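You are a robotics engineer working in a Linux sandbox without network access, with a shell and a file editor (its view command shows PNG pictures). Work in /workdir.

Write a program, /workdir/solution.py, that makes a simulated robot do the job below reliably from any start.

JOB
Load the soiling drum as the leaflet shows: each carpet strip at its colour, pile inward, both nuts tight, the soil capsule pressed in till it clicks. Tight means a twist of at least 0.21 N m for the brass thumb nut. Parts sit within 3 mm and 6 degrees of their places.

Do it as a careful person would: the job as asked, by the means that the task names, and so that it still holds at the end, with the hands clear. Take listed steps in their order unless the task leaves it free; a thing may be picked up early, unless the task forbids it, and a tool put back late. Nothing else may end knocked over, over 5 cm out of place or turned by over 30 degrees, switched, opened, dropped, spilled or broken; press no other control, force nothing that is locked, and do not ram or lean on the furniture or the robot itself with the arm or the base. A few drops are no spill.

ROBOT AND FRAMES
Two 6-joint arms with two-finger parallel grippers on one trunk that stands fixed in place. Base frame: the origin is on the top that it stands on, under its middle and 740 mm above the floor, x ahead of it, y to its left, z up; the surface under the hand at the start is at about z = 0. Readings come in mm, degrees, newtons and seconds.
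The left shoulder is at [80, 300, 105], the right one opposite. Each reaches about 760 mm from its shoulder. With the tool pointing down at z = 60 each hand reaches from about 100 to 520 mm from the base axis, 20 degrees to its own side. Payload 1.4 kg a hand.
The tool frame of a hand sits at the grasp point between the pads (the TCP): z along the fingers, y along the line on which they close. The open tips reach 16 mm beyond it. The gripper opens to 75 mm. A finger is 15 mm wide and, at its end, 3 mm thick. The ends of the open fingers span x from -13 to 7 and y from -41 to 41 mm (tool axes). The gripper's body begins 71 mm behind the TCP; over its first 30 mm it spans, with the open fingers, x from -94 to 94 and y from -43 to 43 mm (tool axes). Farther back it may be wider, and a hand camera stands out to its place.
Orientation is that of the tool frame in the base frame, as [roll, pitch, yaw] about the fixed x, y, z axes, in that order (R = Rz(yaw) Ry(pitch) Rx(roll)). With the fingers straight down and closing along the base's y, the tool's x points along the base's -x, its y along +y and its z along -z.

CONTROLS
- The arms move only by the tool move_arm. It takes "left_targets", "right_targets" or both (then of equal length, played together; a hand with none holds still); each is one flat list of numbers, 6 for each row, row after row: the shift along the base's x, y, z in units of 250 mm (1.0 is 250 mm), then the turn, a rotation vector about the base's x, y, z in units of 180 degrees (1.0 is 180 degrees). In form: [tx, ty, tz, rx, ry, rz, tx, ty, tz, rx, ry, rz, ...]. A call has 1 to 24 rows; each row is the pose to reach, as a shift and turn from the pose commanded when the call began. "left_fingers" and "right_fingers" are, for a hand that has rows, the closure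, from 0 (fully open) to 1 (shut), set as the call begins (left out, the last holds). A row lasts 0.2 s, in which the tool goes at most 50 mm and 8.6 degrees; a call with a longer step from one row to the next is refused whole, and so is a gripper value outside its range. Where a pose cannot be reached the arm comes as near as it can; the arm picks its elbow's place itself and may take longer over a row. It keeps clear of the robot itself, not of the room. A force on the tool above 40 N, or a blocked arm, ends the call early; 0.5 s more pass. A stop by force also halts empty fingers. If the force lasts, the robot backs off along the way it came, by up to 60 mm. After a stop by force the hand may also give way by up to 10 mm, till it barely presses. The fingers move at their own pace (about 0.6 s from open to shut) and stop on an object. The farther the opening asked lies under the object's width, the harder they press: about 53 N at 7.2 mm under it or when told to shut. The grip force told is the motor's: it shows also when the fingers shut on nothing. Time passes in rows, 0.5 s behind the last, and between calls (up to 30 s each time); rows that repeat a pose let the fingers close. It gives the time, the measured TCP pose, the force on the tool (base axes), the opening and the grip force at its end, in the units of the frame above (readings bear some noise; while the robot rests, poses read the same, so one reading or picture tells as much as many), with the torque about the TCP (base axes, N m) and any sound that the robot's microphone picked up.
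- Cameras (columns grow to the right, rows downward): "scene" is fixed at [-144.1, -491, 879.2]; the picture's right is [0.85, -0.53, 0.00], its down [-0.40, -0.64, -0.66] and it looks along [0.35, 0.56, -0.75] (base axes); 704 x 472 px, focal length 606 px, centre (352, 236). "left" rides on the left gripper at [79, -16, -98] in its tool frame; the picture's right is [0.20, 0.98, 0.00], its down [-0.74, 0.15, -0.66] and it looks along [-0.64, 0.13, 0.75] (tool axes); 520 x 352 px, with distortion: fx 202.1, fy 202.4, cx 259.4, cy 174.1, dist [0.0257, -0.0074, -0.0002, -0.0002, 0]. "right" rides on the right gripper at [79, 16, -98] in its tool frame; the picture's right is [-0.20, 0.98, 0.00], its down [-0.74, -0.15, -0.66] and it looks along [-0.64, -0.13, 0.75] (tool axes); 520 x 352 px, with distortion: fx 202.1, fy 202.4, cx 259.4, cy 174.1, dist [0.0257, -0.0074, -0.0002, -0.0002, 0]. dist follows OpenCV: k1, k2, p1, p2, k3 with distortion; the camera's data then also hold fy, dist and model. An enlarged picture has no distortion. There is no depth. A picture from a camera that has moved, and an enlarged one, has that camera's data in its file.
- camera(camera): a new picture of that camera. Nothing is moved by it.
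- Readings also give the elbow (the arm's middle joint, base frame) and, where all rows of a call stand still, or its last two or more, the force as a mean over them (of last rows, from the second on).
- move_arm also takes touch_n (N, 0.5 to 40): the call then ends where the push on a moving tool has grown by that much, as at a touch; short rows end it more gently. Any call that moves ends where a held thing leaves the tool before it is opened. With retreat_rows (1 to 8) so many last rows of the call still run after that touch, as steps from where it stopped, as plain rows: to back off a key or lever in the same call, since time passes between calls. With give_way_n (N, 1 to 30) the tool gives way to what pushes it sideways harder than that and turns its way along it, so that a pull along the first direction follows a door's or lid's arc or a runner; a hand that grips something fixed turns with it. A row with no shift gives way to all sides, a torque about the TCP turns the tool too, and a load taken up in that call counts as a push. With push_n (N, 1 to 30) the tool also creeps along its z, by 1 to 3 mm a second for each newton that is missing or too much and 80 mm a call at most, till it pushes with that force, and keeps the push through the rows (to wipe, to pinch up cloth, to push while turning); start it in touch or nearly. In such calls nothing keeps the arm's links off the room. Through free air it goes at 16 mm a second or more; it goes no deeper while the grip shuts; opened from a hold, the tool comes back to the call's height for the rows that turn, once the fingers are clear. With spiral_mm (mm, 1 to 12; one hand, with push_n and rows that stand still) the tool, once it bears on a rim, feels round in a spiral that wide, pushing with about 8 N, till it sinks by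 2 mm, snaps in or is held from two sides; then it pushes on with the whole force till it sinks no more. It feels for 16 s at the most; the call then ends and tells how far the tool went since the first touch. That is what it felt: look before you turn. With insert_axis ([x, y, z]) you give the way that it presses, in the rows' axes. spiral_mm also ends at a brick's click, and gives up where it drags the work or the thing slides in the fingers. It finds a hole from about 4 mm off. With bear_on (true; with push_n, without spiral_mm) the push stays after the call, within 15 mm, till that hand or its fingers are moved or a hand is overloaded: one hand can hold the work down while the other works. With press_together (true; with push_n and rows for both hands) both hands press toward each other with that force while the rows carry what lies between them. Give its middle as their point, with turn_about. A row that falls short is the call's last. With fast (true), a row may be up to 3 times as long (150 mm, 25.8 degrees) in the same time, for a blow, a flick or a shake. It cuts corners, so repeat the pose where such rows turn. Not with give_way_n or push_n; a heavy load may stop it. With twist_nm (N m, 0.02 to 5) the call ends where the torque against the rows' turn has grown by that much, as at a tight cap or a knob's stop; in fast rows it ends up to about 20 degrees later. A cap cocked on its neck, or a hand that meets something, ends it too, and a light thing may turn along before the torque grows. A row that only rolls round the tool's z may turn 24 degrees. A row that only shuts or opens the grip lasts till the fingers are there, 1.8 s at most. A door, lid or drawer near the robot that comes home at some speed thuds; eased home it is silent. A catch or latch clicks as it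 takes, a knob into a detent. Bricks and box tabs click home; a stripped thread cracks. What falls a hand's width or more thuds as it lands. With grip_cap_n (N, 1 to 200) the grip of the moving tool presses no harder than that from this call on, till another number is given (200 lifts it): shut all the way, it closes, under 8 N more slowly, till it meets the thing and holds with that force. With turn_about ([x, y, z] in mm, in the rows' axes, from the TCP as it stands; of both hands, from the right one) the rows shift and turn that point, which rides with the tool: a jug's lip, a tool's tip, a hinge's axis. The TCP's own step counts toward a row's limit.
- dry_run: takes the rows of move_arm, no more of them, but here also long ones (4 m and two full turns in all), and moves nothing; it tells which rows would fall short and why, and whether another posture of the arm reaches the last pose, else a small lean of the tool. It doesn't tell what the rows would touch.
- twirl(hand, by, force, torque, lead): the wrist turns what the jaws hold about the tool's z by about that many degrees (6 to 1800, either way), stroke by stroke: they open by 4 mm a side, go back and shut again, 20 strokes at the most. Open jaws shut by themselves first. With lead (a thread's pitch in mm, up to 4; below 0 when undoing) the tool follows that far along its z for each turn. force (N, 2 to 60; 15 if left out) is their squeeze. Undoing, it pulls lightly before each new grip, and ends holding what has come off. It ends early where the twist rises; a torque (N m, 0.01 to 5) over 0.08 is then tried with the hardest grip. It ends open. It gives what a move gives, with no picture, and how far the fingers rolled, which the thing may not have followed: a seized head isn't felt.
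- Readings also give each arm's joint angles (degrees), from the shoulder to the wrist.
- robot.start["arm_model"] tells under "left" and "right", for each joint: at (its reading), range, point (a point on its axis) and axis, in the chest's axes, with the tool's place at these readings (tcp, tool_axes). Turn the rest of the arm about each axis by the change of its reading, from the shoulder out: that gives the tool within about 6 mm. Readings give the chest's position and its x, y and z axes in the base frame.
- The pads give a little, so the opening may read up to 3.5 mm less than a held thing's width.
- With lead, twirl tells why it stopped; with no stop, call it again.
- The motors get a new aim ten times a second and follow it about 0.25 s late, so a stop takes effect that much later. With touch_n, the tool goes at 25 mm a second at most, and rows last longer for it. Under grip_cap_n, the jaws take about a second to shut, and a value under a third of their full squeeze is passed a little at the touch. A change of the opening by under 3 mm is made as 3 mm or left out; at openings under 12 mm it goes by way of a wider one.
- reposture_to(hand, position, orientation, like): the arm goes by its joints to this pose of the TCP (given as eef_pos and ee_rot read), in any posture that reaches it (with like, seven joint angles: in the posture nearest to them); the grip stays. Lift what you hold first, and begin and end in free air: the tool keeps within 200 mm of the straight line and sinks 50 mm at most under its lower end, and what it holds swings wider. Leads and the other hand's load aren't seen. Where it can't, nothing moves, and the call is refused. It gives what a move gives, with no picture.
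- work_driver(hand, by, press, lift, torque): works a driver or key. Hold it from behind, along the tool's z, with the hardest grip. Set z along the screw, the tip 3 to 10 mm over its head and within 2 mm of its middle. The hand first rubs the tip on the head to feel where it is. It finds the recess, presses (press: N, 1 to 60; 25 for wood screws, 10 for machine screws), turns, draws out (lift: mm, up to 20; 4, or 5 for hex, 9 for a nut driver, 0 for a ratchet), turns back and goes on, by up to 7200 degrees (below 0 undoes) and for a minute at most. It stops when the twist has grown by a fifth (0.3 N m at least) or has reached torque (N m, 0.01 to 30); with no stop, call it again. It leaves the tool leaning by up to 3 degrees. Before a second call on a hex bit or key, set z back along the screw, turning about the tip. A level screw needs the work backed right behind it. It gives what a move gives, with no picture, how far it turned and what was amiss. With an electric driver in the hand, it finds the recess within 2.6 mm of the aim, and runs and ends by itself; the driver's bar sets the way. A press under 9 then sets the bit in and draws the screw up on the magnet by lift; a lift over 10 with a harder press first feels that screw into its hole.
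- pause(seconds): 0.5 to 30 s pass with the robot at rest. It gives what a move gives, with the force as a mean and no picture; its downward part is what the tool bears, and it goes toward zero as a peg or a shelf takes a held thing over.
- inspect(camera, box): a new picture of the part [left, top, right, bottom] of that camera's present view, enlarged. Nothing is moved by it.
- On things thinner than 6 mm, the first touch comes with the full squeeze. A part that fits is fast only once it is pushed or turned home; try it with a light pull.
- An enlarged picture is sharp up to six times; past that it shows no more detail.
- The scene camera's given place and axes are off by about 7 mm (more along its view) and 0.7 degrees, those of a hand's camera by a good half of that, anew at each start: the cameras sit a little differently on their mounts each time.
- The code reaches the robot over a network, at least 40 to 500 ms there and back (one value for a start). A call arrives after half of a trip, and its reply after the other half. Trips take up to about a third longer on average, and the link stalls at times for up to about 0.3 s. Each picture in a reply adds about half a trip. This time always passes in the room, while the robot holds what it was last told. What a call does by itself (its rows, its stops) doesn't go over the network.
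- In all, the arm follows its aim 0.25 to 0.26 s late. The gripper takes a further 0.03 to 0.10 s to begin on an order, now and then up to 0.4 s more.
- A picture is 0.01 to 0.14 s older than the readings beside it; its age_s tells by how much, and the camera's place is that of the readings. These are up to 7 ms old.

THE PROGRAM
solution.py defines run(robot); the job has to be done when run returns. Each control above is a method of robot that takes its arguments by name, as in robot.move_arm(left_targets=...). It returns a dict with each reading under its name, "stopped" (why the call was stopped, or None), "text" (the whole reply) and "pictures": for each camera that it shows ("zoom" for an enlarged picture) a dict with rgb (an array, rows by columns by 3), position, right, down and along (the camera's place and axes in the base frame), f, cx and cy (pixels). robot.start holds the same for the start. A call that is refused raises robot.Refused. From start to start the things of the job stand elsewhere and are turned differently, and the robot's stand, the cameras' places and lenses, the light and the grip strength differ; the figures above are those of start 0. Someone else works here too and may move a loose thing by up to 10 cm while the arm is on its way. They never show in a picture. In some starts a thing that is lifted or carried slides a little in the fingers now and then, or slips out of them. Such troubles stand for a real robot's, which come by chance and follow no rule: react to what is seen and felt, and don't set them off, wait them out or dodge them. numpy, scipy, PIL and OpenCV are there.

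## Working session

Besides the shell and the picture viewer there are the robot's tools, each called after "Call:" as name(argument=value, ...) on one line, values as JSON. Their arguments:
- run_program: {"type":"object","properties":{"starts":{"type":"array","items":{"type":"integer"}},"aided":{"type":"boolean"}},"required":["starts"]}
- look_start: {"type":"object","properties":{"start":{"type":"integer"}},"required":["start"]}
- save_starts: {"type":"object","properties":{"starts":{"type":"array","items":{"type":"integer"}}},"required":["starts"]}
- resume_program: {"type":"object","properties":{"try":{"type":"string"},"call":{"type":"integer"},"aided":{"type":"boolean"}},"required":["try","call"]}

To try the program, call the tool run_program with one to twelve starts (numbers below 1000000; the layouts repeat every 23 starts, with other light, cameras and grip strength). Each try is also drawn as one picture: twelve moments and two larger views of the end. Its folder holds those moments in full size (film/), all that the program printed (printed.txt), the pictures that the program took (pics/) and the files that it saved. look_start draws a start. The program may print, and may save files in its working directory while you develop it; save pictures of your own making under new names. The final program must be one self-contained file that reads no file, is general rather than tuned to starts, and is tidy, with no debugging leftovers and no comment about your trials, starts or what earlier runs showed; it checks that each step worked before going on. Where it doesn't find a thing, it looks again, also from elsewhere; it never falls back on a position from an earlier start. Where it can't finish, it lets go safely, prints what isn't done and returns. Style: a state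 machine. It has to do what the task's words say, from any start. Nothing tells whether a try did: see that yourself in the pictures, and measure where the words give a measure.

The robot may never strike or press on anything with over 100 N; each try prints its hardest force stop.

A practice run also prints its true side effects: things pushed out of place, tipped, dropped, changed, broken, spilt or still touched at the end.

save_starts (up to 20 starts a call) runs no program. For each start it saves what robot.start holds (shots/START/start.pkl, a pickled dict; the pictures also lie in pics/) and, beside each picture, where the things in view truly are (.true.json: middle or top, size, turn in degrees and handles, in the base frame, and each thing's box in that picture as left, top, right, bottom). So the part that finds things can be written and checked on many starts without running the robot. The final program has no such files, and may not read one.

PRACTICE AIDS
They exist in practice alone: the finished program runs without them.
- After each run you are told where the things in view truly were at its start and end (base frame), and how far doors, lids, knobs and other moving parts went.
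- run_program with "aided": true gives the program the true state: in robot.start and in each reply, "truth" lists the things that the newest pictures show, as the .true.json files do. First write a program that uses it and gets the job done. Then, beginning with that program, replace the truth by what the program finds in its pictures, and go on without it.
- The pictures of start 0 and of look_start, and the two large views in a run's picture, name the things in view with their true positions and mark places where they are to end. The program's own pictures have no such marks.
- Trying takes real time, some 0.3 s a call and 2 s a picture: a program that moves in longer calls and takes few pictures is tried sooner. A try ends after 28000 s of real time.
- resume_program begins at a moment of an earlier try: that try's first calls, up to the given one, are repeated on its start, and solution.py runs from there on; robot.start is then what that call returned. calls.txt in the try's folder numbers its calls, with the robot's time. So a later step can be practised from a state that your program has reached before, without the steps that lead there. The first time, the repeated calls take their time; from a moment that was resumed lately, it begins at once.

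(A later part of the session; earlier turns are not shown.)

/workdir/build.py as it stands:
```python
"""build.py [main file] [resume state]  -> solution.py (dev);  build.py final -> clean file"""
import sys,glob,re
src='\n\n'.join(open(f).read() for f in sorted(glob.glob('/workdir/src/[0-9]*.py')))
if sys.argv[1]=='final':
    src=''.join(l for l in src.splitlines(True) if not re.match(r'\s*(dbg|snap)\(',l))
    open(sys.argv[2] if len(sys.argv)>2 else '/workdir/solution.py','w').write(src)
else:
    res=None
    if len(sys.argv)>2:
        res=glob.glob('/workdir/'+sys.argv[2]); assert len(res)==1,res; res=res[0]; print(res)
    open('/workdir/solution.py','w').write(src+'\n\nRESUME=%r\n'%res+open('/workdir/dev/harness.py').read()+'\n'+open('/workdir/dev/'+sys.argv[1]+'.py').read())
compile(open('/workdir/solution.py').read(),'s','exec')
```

Call:
run_program(starts=[433,434,435,437,439,440,441,442], aided=true)

```text
start 433: the program ran to its end; ended at 630 s after 387 calls; force stops 0; side effects: none; picture: runs/055_start433/film.png
truly, at the start (base frame, mm): cream carpet strip middle [312.0, 285.0, 48.0], turned -90.0 degrees; red carpet strip middle [312.0, 375.0, 48.0], turned -90.0 degrees; cream carpet strip middle [358.0, 285.0, 48.0], turned -90.0 degrees; red carpet strip middle [358.0, 375.0, 48.0], turned -90.0 degrees; cream carpet strip middle [404.0, 285.0, 48.0], turned -90.0 degrees; red carpet strip middle [404.0, 375.0, 48.0], turned -90.0 degrees; studded tumbler middle [149.0, -141.0, 19.0], turned -74.0 degrees; orange seal ring middle [470.0, 517.0, 8.0], turned -85.0 degrees; clear drum lid middle [370.0, -158.0, 17.0], turned -93.0 degrees; brass thumb nut middle [226.0, -93.0, 10.0], turned -76.0 degrees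; brass thumb nut middle [183.0, -34.0, 10.0], turned -110.0 degrees; soil capsule middle [240.0, 440.0, 34.0], turned -90.0 degrees; notebook middle [575.0, -370.0, 7.0], turned -86.0 degrees; soiling drum middle [295.0, 110.0, 61.0], turned -90.0 degrees; leaflet middle [588.0, 83.0, 133.0], turned -90.0 degrees
truly, at the end (base frame, mm): cream carpet strip middle [269.0, 66.0, 49.0], turned 150.0 degrees; red carpet strip middle [244.0, 111.0, 49.0], turned -90.0 degrees; cream carpet strip middle [269.0, 154.0, 49.0], turned -150.0 degrees; red carpet strip middle [320.0, 66.0, 49.0], turned -150.0 degrees; cream carpet strip middle [346.0, 110.0, 49.0], turned -90.0 degrees; red carpet strip middle [320.0, 155.0, 49.0], turned -30.0 degrees; studded tumbler middle [149.0, -141.0, 19.0], turned -74.0 degrees; orange seal ring middle [470.0, 517.0, 8.0], turned -85.0 degrees; clear drum lid middle [370.0, -158.0, 17.0], turned -93.0 degrees; brass thumb nut middle [226.0, -93.0, 10.0], turned -76.0 degrees; brass thumb nut middle [183.0, -34.0, 10.0], turned -110.0 degrees; soil capsule middle [240.0, 440.0, 34.0], turned -90.0 degrees; soiling drum middle [295.0, 110.0, 61.0], turned -90.0 degrees; notebook middle [575.0, -370.0, 7.0], turned -86.0 degrees
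DROP cream strip 2 -22.72
cream strip 2, place: dropped
cream strip 2, check: it is not in its place
cream strip 2, find: it is not in the rack
cream strip 2, draw_out: the grip missed
DROP red strip 3 -34.37
red strip 3, place: dropped
red strip 3, check: it is not in its place
red strip 3, find: it is not in the rack
DONE red strip 3
real 714 s cpu 31 s calls 387 robot 630 s

start 434: the program ran to its end; ended at 342 s after 230 calls; force stops 0; side effects: none; picture: runs/055_start434/film.png
truly, at the start (base frame, mm): cream carpet strip middle [312.0, 285.0, 48.0], turned -90.0 degrees; red carpet strip middle [312.0, 375.0, 48.0], turned -90.0 degrees; cream carpet strip middle [358.0, 285.0, 48.0], turned -90.0 degrees; red carpet strip middle [358.0, 375.0, 48.0], turned -90.0 degrees; cream carpet strip middle [404.0, 285.0, 48.0], turned -90.0 degrees; red carpet strip middle [404.0, 375.0, 48.0], turned -90.0 degrees; studded tumbler middle [125.0, -185.0, 19.0], turned -99.0 degrees; orange seal ring middle [315.0, 567.0, 8.0], turned -92.0 degrees; clear drum lid middle [365.0, -140.0, 17.0], turned -90.0 degrees; brass thumb nut middle [200.0, -58.0, 10.0], turned -106.0 degrees; brass thumb nut middle [147.0, -90.0, 10.0], turned -51.0 degrees; soil capsule middle [240.0, 440.0, 34.0], turned -90.0 degrees; leaflet middle [563.0, 201.0, 133.0], turned -90.0 degrees; notebook middle [575.0, -370.0, 7.0], turned -86.0 degrees; soiling drum middle [295.0, 110.0, 61.0], turned -90.0 degrees
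truly, at the end (base frame, mm): cream carpet strip middle [269.0, 66.0, 49.0], turned 150.0 degrees; red carpet strip middle [244.0, 111.0, 49.0], turned 89.0 degrees; cream carpet strip middle [269.0, 154.0, 49.0], turned 30.0 degrees; red carpet strip middle [320.0, 66.0, 49.0], turned -150.0 degrees; cream carpet strip middle [346.0, 111.0, 49.0], turned -90.0 degrees; red carpet strip middle [321.0, 154.0, 49.0], turned -30.0 degrees; studded tumbler middle [125.0, -185.0, 19.0], turned -99.0 degrees; orange seal ring middle [315.0, 567.0, 8.0], turned -92.0 degrees; clear drum lid middle [365.0, -140.0, 17.0], turned -90.0 degrees; brass thumb nut middle [200.0, -58.0, 10.0], turned -106.0 degrees; brass thumb nut middle [147.0, -90.0, 10.0], turned -51.0 degrees; soil capsule middle [240.0, 440.0, 34.0], turned -90.0 degrees; soiling drum middle [295.0, 110.0, 61.0], turned -90.0 degrees; leaflet middle [563.0, 201.0, 133.0], turned -90.0 degrees; notebook middle [575.0, -370.0, 7.0], turned -86.0 degrees
DROP cream strip 3 0.12
cream strip 3, place: dropped
DROP red strip 3 -48.03
red strip 3, place: dropped
red strip 3, check: it is not in its place
DONE red strip 3
real 406 s cpu 20 s calls 230 robot 342 s

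start 435: the program ran to its end; ended at 507 s after 344 calls; force stops 0; side effects: none; picture: runs/055_start435/film.png
truly, at the start (base frame, mm): cream carpet strip middle [312.0, 285.0, 48.0], turned -90.0 degrees; red carpet strip middle [312.0, 375.0, 48.0], turned -90.0 degrees; cream carpet strip middle [358.0, 285.0, 48.0], turned -90.0 degrees; red carpet strip middle [358.0, 375.0, 48.0], turned -90.0 degrees; cream carpet strip middle [404.0, 285.0, 48.0], turned -90.0 degrees; red carpet strip middle [404.0, 375.0, 48.0], turned -90.0 degrees; studded tumbler middle [137.0, -224.0, 19.0], turned -91.0 degrees; orange seal ring middle [389.0, 564.0, 8.0], turned -94.0 degrees; clear drum lid middle [365.0, -140.0, 17.0], turned -90.0 degrees; brass thumb nut middle [156.0, -25.0, 10.0], turned -57.0 degrees; brass thumb nut middle [108.0, -109.0, 10.0], turned -98.0 degrees; soil capsule middle [240.0, 440.0, 34.0], turned -90.0 degrees; notebook middle [575.0, -370.0, 7.0], turned -86.0 degrees; soiling drum middle [295.0, 110.0, 61.0], turned -90.0 degrees; leaflet middle [584.0, 117.0, 133.0], turned -88.0 degrees
truly, at the end (base frame, mm): cream carpet strip middle [269.0, 66.0, 49.0], turned 150.0 degrees; red carpet strip middle [312.0, 375.0, 48.0], turned -90.0 degrees; cream carpet strip middle [269.0, 154.0, 49.0], turned -150.0 degrees; red carpet strip middle [358.0, 375.0, 48.0], turned -90.0 degrees; cream carpet strip middle [346.0, 110.0, 49.0], turned -90.0 degrees; red carpet strip middle [320.0, 154.0, 49.0], turned -30.0 degrees; studded tumbler middle [137.0, -224.0, 19.0], turned -91.0 degrees; orange seal ring middle [389.0, 564.0, 8.0], turned -94.0 degrees; clear drum lid middle [365.0, -140.0,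 17.0], turned -90.0 degrees; brass thumb nut middle [156.0, -25.0, 10.0], turned -57.0 degrees; brass thumb nut middle [108.0, -109.0, 10.0], turned -98.0 degrees; soil capsule middle [240.0, 440.0, 34.0], turned -90.0 degrees; soiling drum middle [295.0, 110.0, 61.0], turned -90.0 degrees; notebook middle [575.0, -370.0, 7.0], turned -86.0 degrees; leaflet middle [584.0, 117.0, 133.0], turned -88.0 degrees
DROP cream strip 2 -8.97
cream strip 2, place: dropped
cream strip 2, check: it is not in its place
cream strip 2, find: it is not in the rack
DROP red strip 1 0.03
red strip 1, place: dropped
red strip 1, check: it is not in its place
red strip 1, find: it is not in the rack
red strip 1, draw_out: it is no longer where it was
red strip 1, place: it is not seen in the right hand
DONE red strip 1
real 562 s cpu 28 s calls 344 robot 507 s

start 437: the program ran to its end; ended at 558 s after 387 calls; force stops 0; side effects: none; picture: runs/055_start437/film.png
truly, at the start (base frame, mm): cream carpet strip middle [312.0, 285.0, 48.0], turned -90.0 degrees; red carpet strip middle [312.0, 375.0, 48.0], turned -90.0 degrees; cream carpet strip middle [358.0, 285.0, 48.0], turned -90.0 degrees; red carpet strip middle [358.0, 375.0, 48.0], turned -90.0 degrees; cream carpet strip middle [404.0, 285.0, 48.0], turned -90.0 degrees; red carpet strip middle [404.0, 375.0, 48.0], turned -90.0 degrees; studded tumbler middle [182.0, -219.0, 19.0], turned -75.0 degrees; orange seal ring middle [385.0, 550.0, 8.0], turned -78.0 degrees; clear drum lid middle [365.0, -140.0, 17.0], turned -90.0 degrees; brass thumb nut middle [187.0, -66.0, 10.0], turned -84.0 degrees; brass thumb nut middle [127.0, -92.0, 10.0], turned -62.0 degrees; soil capsule middle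 [240.0, 440.0, 34.0], turned -90.0 degrees; leaflet middle [557.0, 214.0, 133.0], turned -91.0 degrees; notebook middle [575.0, -370.0, 7.0], turned -86.0 degrees; soiling drum middle [295.0, 110.0, 61.0], turned -90.0 degrees
truly, at the end (base frame, mm): cream carpet strip middle [269.0, 66.0, 49.0], turned 150.0 degrees; red carpet strip middle [312.0, 375.0, 48.0], turned -90.0 degrees; cream carpet strip middle [269.0, 154.0, 49.0], turned 30.0 degrees; red carpet strip middle [366.0, 437.0, 8.0], turned -123.0 degrees; cream carpet strip middle [379.0, 212.0, 11.0], turned -41.0 degrees; red carpet strip middle [320.0, 155.0, 49.0], turned -30.0 degrees; studded tumbler middle [182.0, -219.0, 19.0], turned -75.0 degrees; orange seal ring middle [385.0, 550.0, 8.0], turned -78.0 degrees; clear drum lid middle [365.0, -140.0, 17.0], turned -90.0 degrees; brass thumb nut middle [187.0, -66.0, 10.0], turned -84.0 degrees; brass thumb nut middle [127.0, -92.0, 10.0], turned -62.0 degrees; soil capsule middle [240.0, 440.0, 34.0], turned -90.0 degrees; soiling drum middle [295.0, 110.0, 61.0], turned -90.0 degrees; notebook middle [575.0, -370.0, 7.0], turned -86.0 degrees; leaflet middle [580.0, 211.0, 133.0], turned -94.0 degrees
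DROP cream strip 1 0.18
cream strip 1, place: dropped
cream strip 1, check: it is not in its place
cream strip 1, find: it is not in the rack
cream strip 1, find_fallen: it cannot be gripped where it lies
cream strip 1, check: it is not in its place
cream strip 1, find: it is not in the rack
cream strip 1, draw_out: the fingers met something
cream strip 1, find: it cannot be gripped where it lies
cream strip 1, find: it cannot be gripped where it lies
cream strip 1, find: it cannot be gripped where it lies
cream strip 1, find: it cannot be gripped where it lies
cream strip 1, find: it cannot be gripped where it lies
cream strip 1, find: it cannot be gripped where it lies
GIVEN UP cream strip 1
DROP red strip 2 0.06
red strip 2, place: dropped
red strip 2, check: it is not in its place
red strip 2, find: it is not in the rack
red strip 2, draw_out: the fingers met something
red strip 2, find: it cannot be gripped where it lies
red strip 2, draw_out: the fingers met something
red strip 2, find: it cannot be gripped where it lies
red strip 2, draw_out: the fingers met something
red strip 2, find: it cannot be gripped where it lies
red strip 2, draw_out: the fingers met something
Not done: red strip 2, red strip 3, tumbler, seal ring, lid, thumb nut 1, thumb nut 2, soil capsule
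real 614 s cpu 32 s calls 387 robot 558 s

start 439: the program ran to its end; ended at 666 s after 460 calls; force stops 0; side effects: none; picture: runs/055_start439/film.png
truly, at the start (base frame, mm): cream carpet strip middle [312.0, 285.0, 48.0], turned -90.0 degrees; red carpet strip middle [312.0, 375.0, 48.0], turned -90.0 degrees; cream carpet strip middle [358.0, 285.0, 48.0], turned -90.0 degrees; red carpet strip middle [358.0, 375.0, 48.0], turned -90.0 degrees; cream carpet strip middle [404.0, 285.0, 48.0], turned -90.0 degrees; red carpet strip middle [404.0, 375.0, 48.0], turned -90.0 degrees; studded tumbler middle [121.0, -130.0, 19.0], turned -123.0 degrees; orange seal ring middle [265.0, 565.0, 8.0], turned -104.0 degrees; clear drum lid middle [367.0, -151.0, 17.0], turned -89.0 degrees; brass thumb nut middle [157.0, 48.0, 10.0], turned -60.0 degrees; brass thumb nut middle [207.0, -136.0, 10.0], turned -109.0 degrees; soil capsule middle [240.0, 440.0, 34.0], turned -90.0 degrees; notebook middle [575.0, -370.0, 7.0], turned -86.0 degrees; soiling drum middle [295.0, 110.0, 61.0], turned -90.0 degrees; leaflet middle [585.0, 111.0, 133.0], turned -90.0 degrees
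truly, at the end (base frame, mm): cream carpet strip middle [269.0, 66.0, 49.0], turned 150.0 degrees; red carpet strip middle [297.0, 444.0, 15.0], turned -126.0 degrees; cream carpet strip middle [269.0, 154.0, 49.0], turned -150.0 degrees; red carpet strip middle [320.0, 65.0, 49.0], turned -150.0 degrees; cream carpet strip middle [346.0, 110.0, 49.0], turned -90.0 degrees; red carpet strip middle [320.0, 155.0, 49.0], turned -30.0 degrees; studded tumbler middle [121.0, -130.0, 19.0], turned -123.0 degrees; orange seal ring middle [265.0, 565.0, 8.0], turned -104.0 degrees; clear drum lid middle [367.0, -151.0, 17.0], turned -89.0 degrees; brass thumb nut middle [207.0, -136.0, 10.0], turned -109.0 degrees; soil capsule middle [240.0, 440.0, 34.0], turned -90.0 degrees; soiling drum middle [295.0, 110.0, 61.0], turned -90.0 degrees; notebook middle [575.0, -370.0, 7.0], turned -86.0 degrees; leaflet middle [585.0, 111.0, 133.0], turned -90.0 degrees
DROP cream strip 2 -34.92
cream strip 2, place: dropped
cream strip 2, check: it is not in its place
cream strip 2, find: it is not in the rack
DROP red strip 3 0.01
red strip 3, place: dropped
red strip 3, check: it is not in its place
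red strip 3, find: it is not in the rack
red strip 3, find_fallen: it is not found
red strip 3, check: it is not in its place
red strip 3, find: it is not in the rack
red strip 3, find_fallen: it is not found
Not done: red strip 3, tumbler, seal ring, lid, thumb nut 1, thumb nut 2, soil capsule
real 797 s cpu 53 s calls 460 robot 666 s

start 440: the program ran to its end; ended at 808 s after 673 calls; force stops 0; side effects: none; picture: runs/055_start440/film.png
truly, at the start (base frame, mm): cream carpet strip middle [312.0, 285.0, 48.0], turned -90.0 degrees; red carpet strip middle [312.0, 375.0, 48.0], turned -90.0 degrees; cream carpet strip middle [358.0, 285.0, 48.0], turned -90.0 degrees; red carpet strip middle [358.0, 375.0, 48.0], turned -90.0 degrees; cream carpet strip middle [404.0, 285.0, 48.0], turned -90.0 degrees; red carpet strip middle [404.0, 375.0, 48.0], turned -90.0 degrees; studded tumbler middle [190.0, -215.0, 19.0], turned -87.0 degrees; orange seal ring middle [408.0, 562.0, 8.0], turned -112.0 degrees; clear drum lid middle [369.0, -165.0, 17.0], turned -92.0 degrees; brass thumb nut middle [117.0, -29.0, 10.0], turned -75.0 degrees; brass thumb nut middle [168.0, -89.0, 10.0], turned -63.0 degrees; soil capsule middle [240.0, 440.0, 34.0], turned -90.0 degrees; leaflet middle [558.0, 179.0, 133.0], turned -83.0 degrees; notebook middle [575.0, -370.0, 7.0], turned -86.0 degrees; soiling drum middle [295.0, 110.0, 61.0], turned -90.0 degrees
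truly, at the end (base frame, mm): cream carpet strip middle [269.0, 66.0, 49.0], turned -30.0 degrees; red carpet strip middle [307.0, 333.0, 25.0], turned -87.0 degrees; cream carpet strip middle [270.0, 155.0, 49.0], turned 30.0 degrees; red carpet strip middle [320.0, 66.0, 49.0], turned -150.0 degrees; cream carpet strip middle [346.0, 109.0, 49.0], turned -90.0 degrees; red carpet strip middle [321.0, 154.0, 49.0], turned -30.0 degrees; studded tumbler middle [190.0, -215.0, 19.0], turned -87.0 degrees; orange seal ring middle [408.0, 562.0, 8.0], turned -112.0 degrees; clear drum lid middle [369.0, -165.0, 17.0], turned -92.0 degrees; brass thumb nut middle [117.0, -29.0, 10.0], turned -75.0 degrees; brass thumb nut middle [168.0, -89.0, 10.0], turned -63.0 degrees; soil capsule middle [240.0, 440.0, 34.0], turned -90.0 degrees; soiling drum middle [295.0, 110.0, 61.0], turned -90.0 degrees; leaflet middle [558.0, 179.0, 133.0], turned -83.0 degrees; notebook middle [575.0, -370.0, 7.0], turned -86.0 degrees
DROP cream strip 3 -40.38
cream strip 3, place: dropped
cream strip 3, check: it is not in its place
cream strip 3, find: it is not in the rack
DROP red strip 3 -32.46
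red strip 3, place: dropped
red strip 3, check: it is not in its place
red strip 3, find: it is not in the rack
red strip 3, find_fallen: it is not found
red strip 3, check: it is not in its place
red strip 3, find: it is not in the rack
red strip 3, draw_out: it is no longer where it was
red strip 3, draw_out: it is no longer where it was
red strip 3, draw_out: it is no longer where it was
red strip 3, draw_out: it is no longer where it was
red strip 3, draw_out: it is no longer where it was
red strip 3, draw_out: it is no longer where it was
red strip 3, find: it cannot be gripped where it lies
Not done: red strip 3, tumbler, seal ring, lid, thumb nut 1, thumb nut 2, soil capsule
real 1019 s cpu 85 s calls 673 robot 808 s

start 441: the program ran to its end; ended at 652 s after 349 calls; force stops 0; side effects: none; picture: runs/055_start441/film.png
truly, at the start (base frame, mm): cream carpet strip middle [312.0, 285.0, 48.0], turned -90.0 degrees; red carpet strip middle [312.0, 375.0, 48.0], turned -90.0 degrees; cream carpet strip middle [358.0, 285.0, 48.0], turned -90.0 degrees; red carpet strip middle [358.0, 375.0, 48.0], turned -90.0 degrees; cream carpet strip middle [404.0, 285.0, 48.0], turned -90.0 degrees; red carpet strip middle [404.0, 375.0, 48.0], turned -90.0 degrees; studded tumbler middle [141.0, -91.0, 19.0], turned -87.0 degrees; orange seal ring middle [399.0, 551.0, 8.0], turned -97.0 degrees; clear drum lid middle [369.0, -157.0, 17.0], turned -88.0 degrees; brass thumb nut middle [209.0, -22.0, 10.0], turned -74.0 degrees; brass thumb nut middle [204.0, -114.0, 10.0], turned -95.0 degrees; soil capsule middle [240.0, 440.0, 34.0], turned -90.0 degrees; notebook middle [575.0, -370.0, 7.0], turned -86.0 degrees; soiling drum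 middle [295.0, 110.0, 61.0], turned -90.0 degrees; leaflet middle [588.0, 110.0, 133.0], turned -90.0 degrees
truly, at the end (base frame, mm): cream carpet strip middle [269.0, 66.0, 49.0], turned 150.0 degrees; red carpet strip middle [244.0, 110.0, 49.0], turned -89.0 degrees; cream carpet strip middle [269.0, 155.0, 49.0], turned 30.0 degrees; red carpet strip middle [321.0, 66.0, 49.0], turned -150.0 degrees; cream carpet strip middle [346.0, 111.0, 49.0], turned -90.0 degrees; red carpet strip middle [320.0, 154.0, 49.0], turned -30.0 degrees; studded tumbler middle [141.0, -91.0, 19.0], turned -87.0 degrees; orange seal ring middle [399.0, 551.0, 8.0], turned -97.0 degrees; clear drum lid middle [369.0, -157.0, 17.0], turned -88.0 degrees; brass thumb nut middle [209.0, -22.0, 10.0], turned -74.0 degrees; brass thumb nut middle [204.0, -114.0, 10.0], turned -95.0 degrees; soil capsule middle [240.0, 440.0, 34.0], turned -90.0 degrees; soiling drum middle [295.0, 110.0, 61.0], turned -90.0 degrees; notebook middle [575.0, -370.0, 7.0], turned -86.0 degrees
DROP cream strip 1 -6.55
cream strip 1, place: dropped
cream strip 1, check: it is not in its place
DROP red strip 3 -3.31
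red strip 3, place: dropped
red strip 3, check: it is not in its place
red strip 3, find: it is not in the rack
red strip 3, pick: it is no longer where it was
DONE red strip 3
real 723 s cpu 29 s calls 349 robot 652 s

start 442: the program ran to its end; ended at 560 s after 370 calls; force stops 0; side effects: none; picture: runs/055_start442/film.png
truly, at the start (base frame, mm): cream carpet strip middle [312.0, 285.0, 48.0], turned -90.0 degrees; red carpet strip middle [312.0, 375.0, 48.0], turned -90.0 degrees; cream carpet strip middle [358.0, 285.0, 48.0], turned -90.0 degrees; red carpet strip middle [358.0, 375.0, 48.0], turned -90.0 degrees; cream carpet strip middle [404.0, 285.0, 48.0], turned -90.0 degrees; red carpet strip middle [404.0, 375.0, 48.0], turned -90.0 degrees; studded tumbler middle [167.0, -215.0, 19.0], turned -61.0 degrees; orange seal ring middle [316.0, 555.0, 8.0], turned -93.0 degrees; clear drum lid middle [365.0, -140.0, 17.0], turned -90.0 degrees; brass thumb nut middle [94.0, 19.0, 10.0], turned -66.0 degrees; brass thumb nut middle [234.0, -78.0, 10.0], turned -106.0 degrees; soil capsule middle [240.0, 440.0, 34.0], turned -90.0 degrees; notebook middle [575.0, -370.0, 7.0], turned -86.0 degrees; soiling drum middle [295.0, 110.0, 61.0], turned -90.0 degrees; leaflet middle [586.0, 57.0, 133.0], turned -90.0 degrees
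truly, at the end (base frame, mm): cream carpet strip middle [269.0, 66.0, 49.0], turned 150.0 degrees; red carpet strip middle [312.0, 375.0, 48.0], turned -90.0 degrees; cream carpet strip middle [269.0, 154.0, 49.0], turned 30.0 degrees; red carpet strip middle [320.0, 65.0, 49.0], turned 30.0 degrees; cream carpet strip middle [346.0, 110.0, 49.0], turned -90.0 degrees; red carpet strip middle [320.0, 155.0, 49.0], turned -30.0 degrees; studded tumbler middle [167.0, -215.0, 19.0], turned -61.0 degrees; orange seal ring middle [316.0, 555.0, 8.0], turned -93.0 degrees; clear drum lid middle [365.0, -140.0, 17.0], turned -90.0 degrees; brass thumb nut middle [94.0, 19.0, 10.0], turned -66.0 degrees; brass thumb nut middle [234.0, -78.0, 10.0], turned -106.0 degrees; soil capsule middle [240.0, 440.0, 34.0], turned -90.0 degrees; soiling drum middle [295.0, 110.0, 61.0], turned -90.0 degrees; notebook middle [575.0, -370.0, 7.0], turned -86.0 degrees
DROP cream strip 3 0.32
cream strip 3, place: dropped
cream strip 3, check: it is not in its place
cream strip 3, find: it is not in the rack
DROP red strip 2 -43.2
red strip 2, place: dropped
red strip 2, check: it is not in its place
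red strip 2, find: it is not in the rack
red strip 2, draw_out: it is no longer where it was
DONE red strip 2
real 617 s cpu 30 s calls 370 robot 560 s
```

```bash
cd /workdir && rm -rf src_055 && cp -r src src_055 && python3 build.py all
```

```text
(no output)
```

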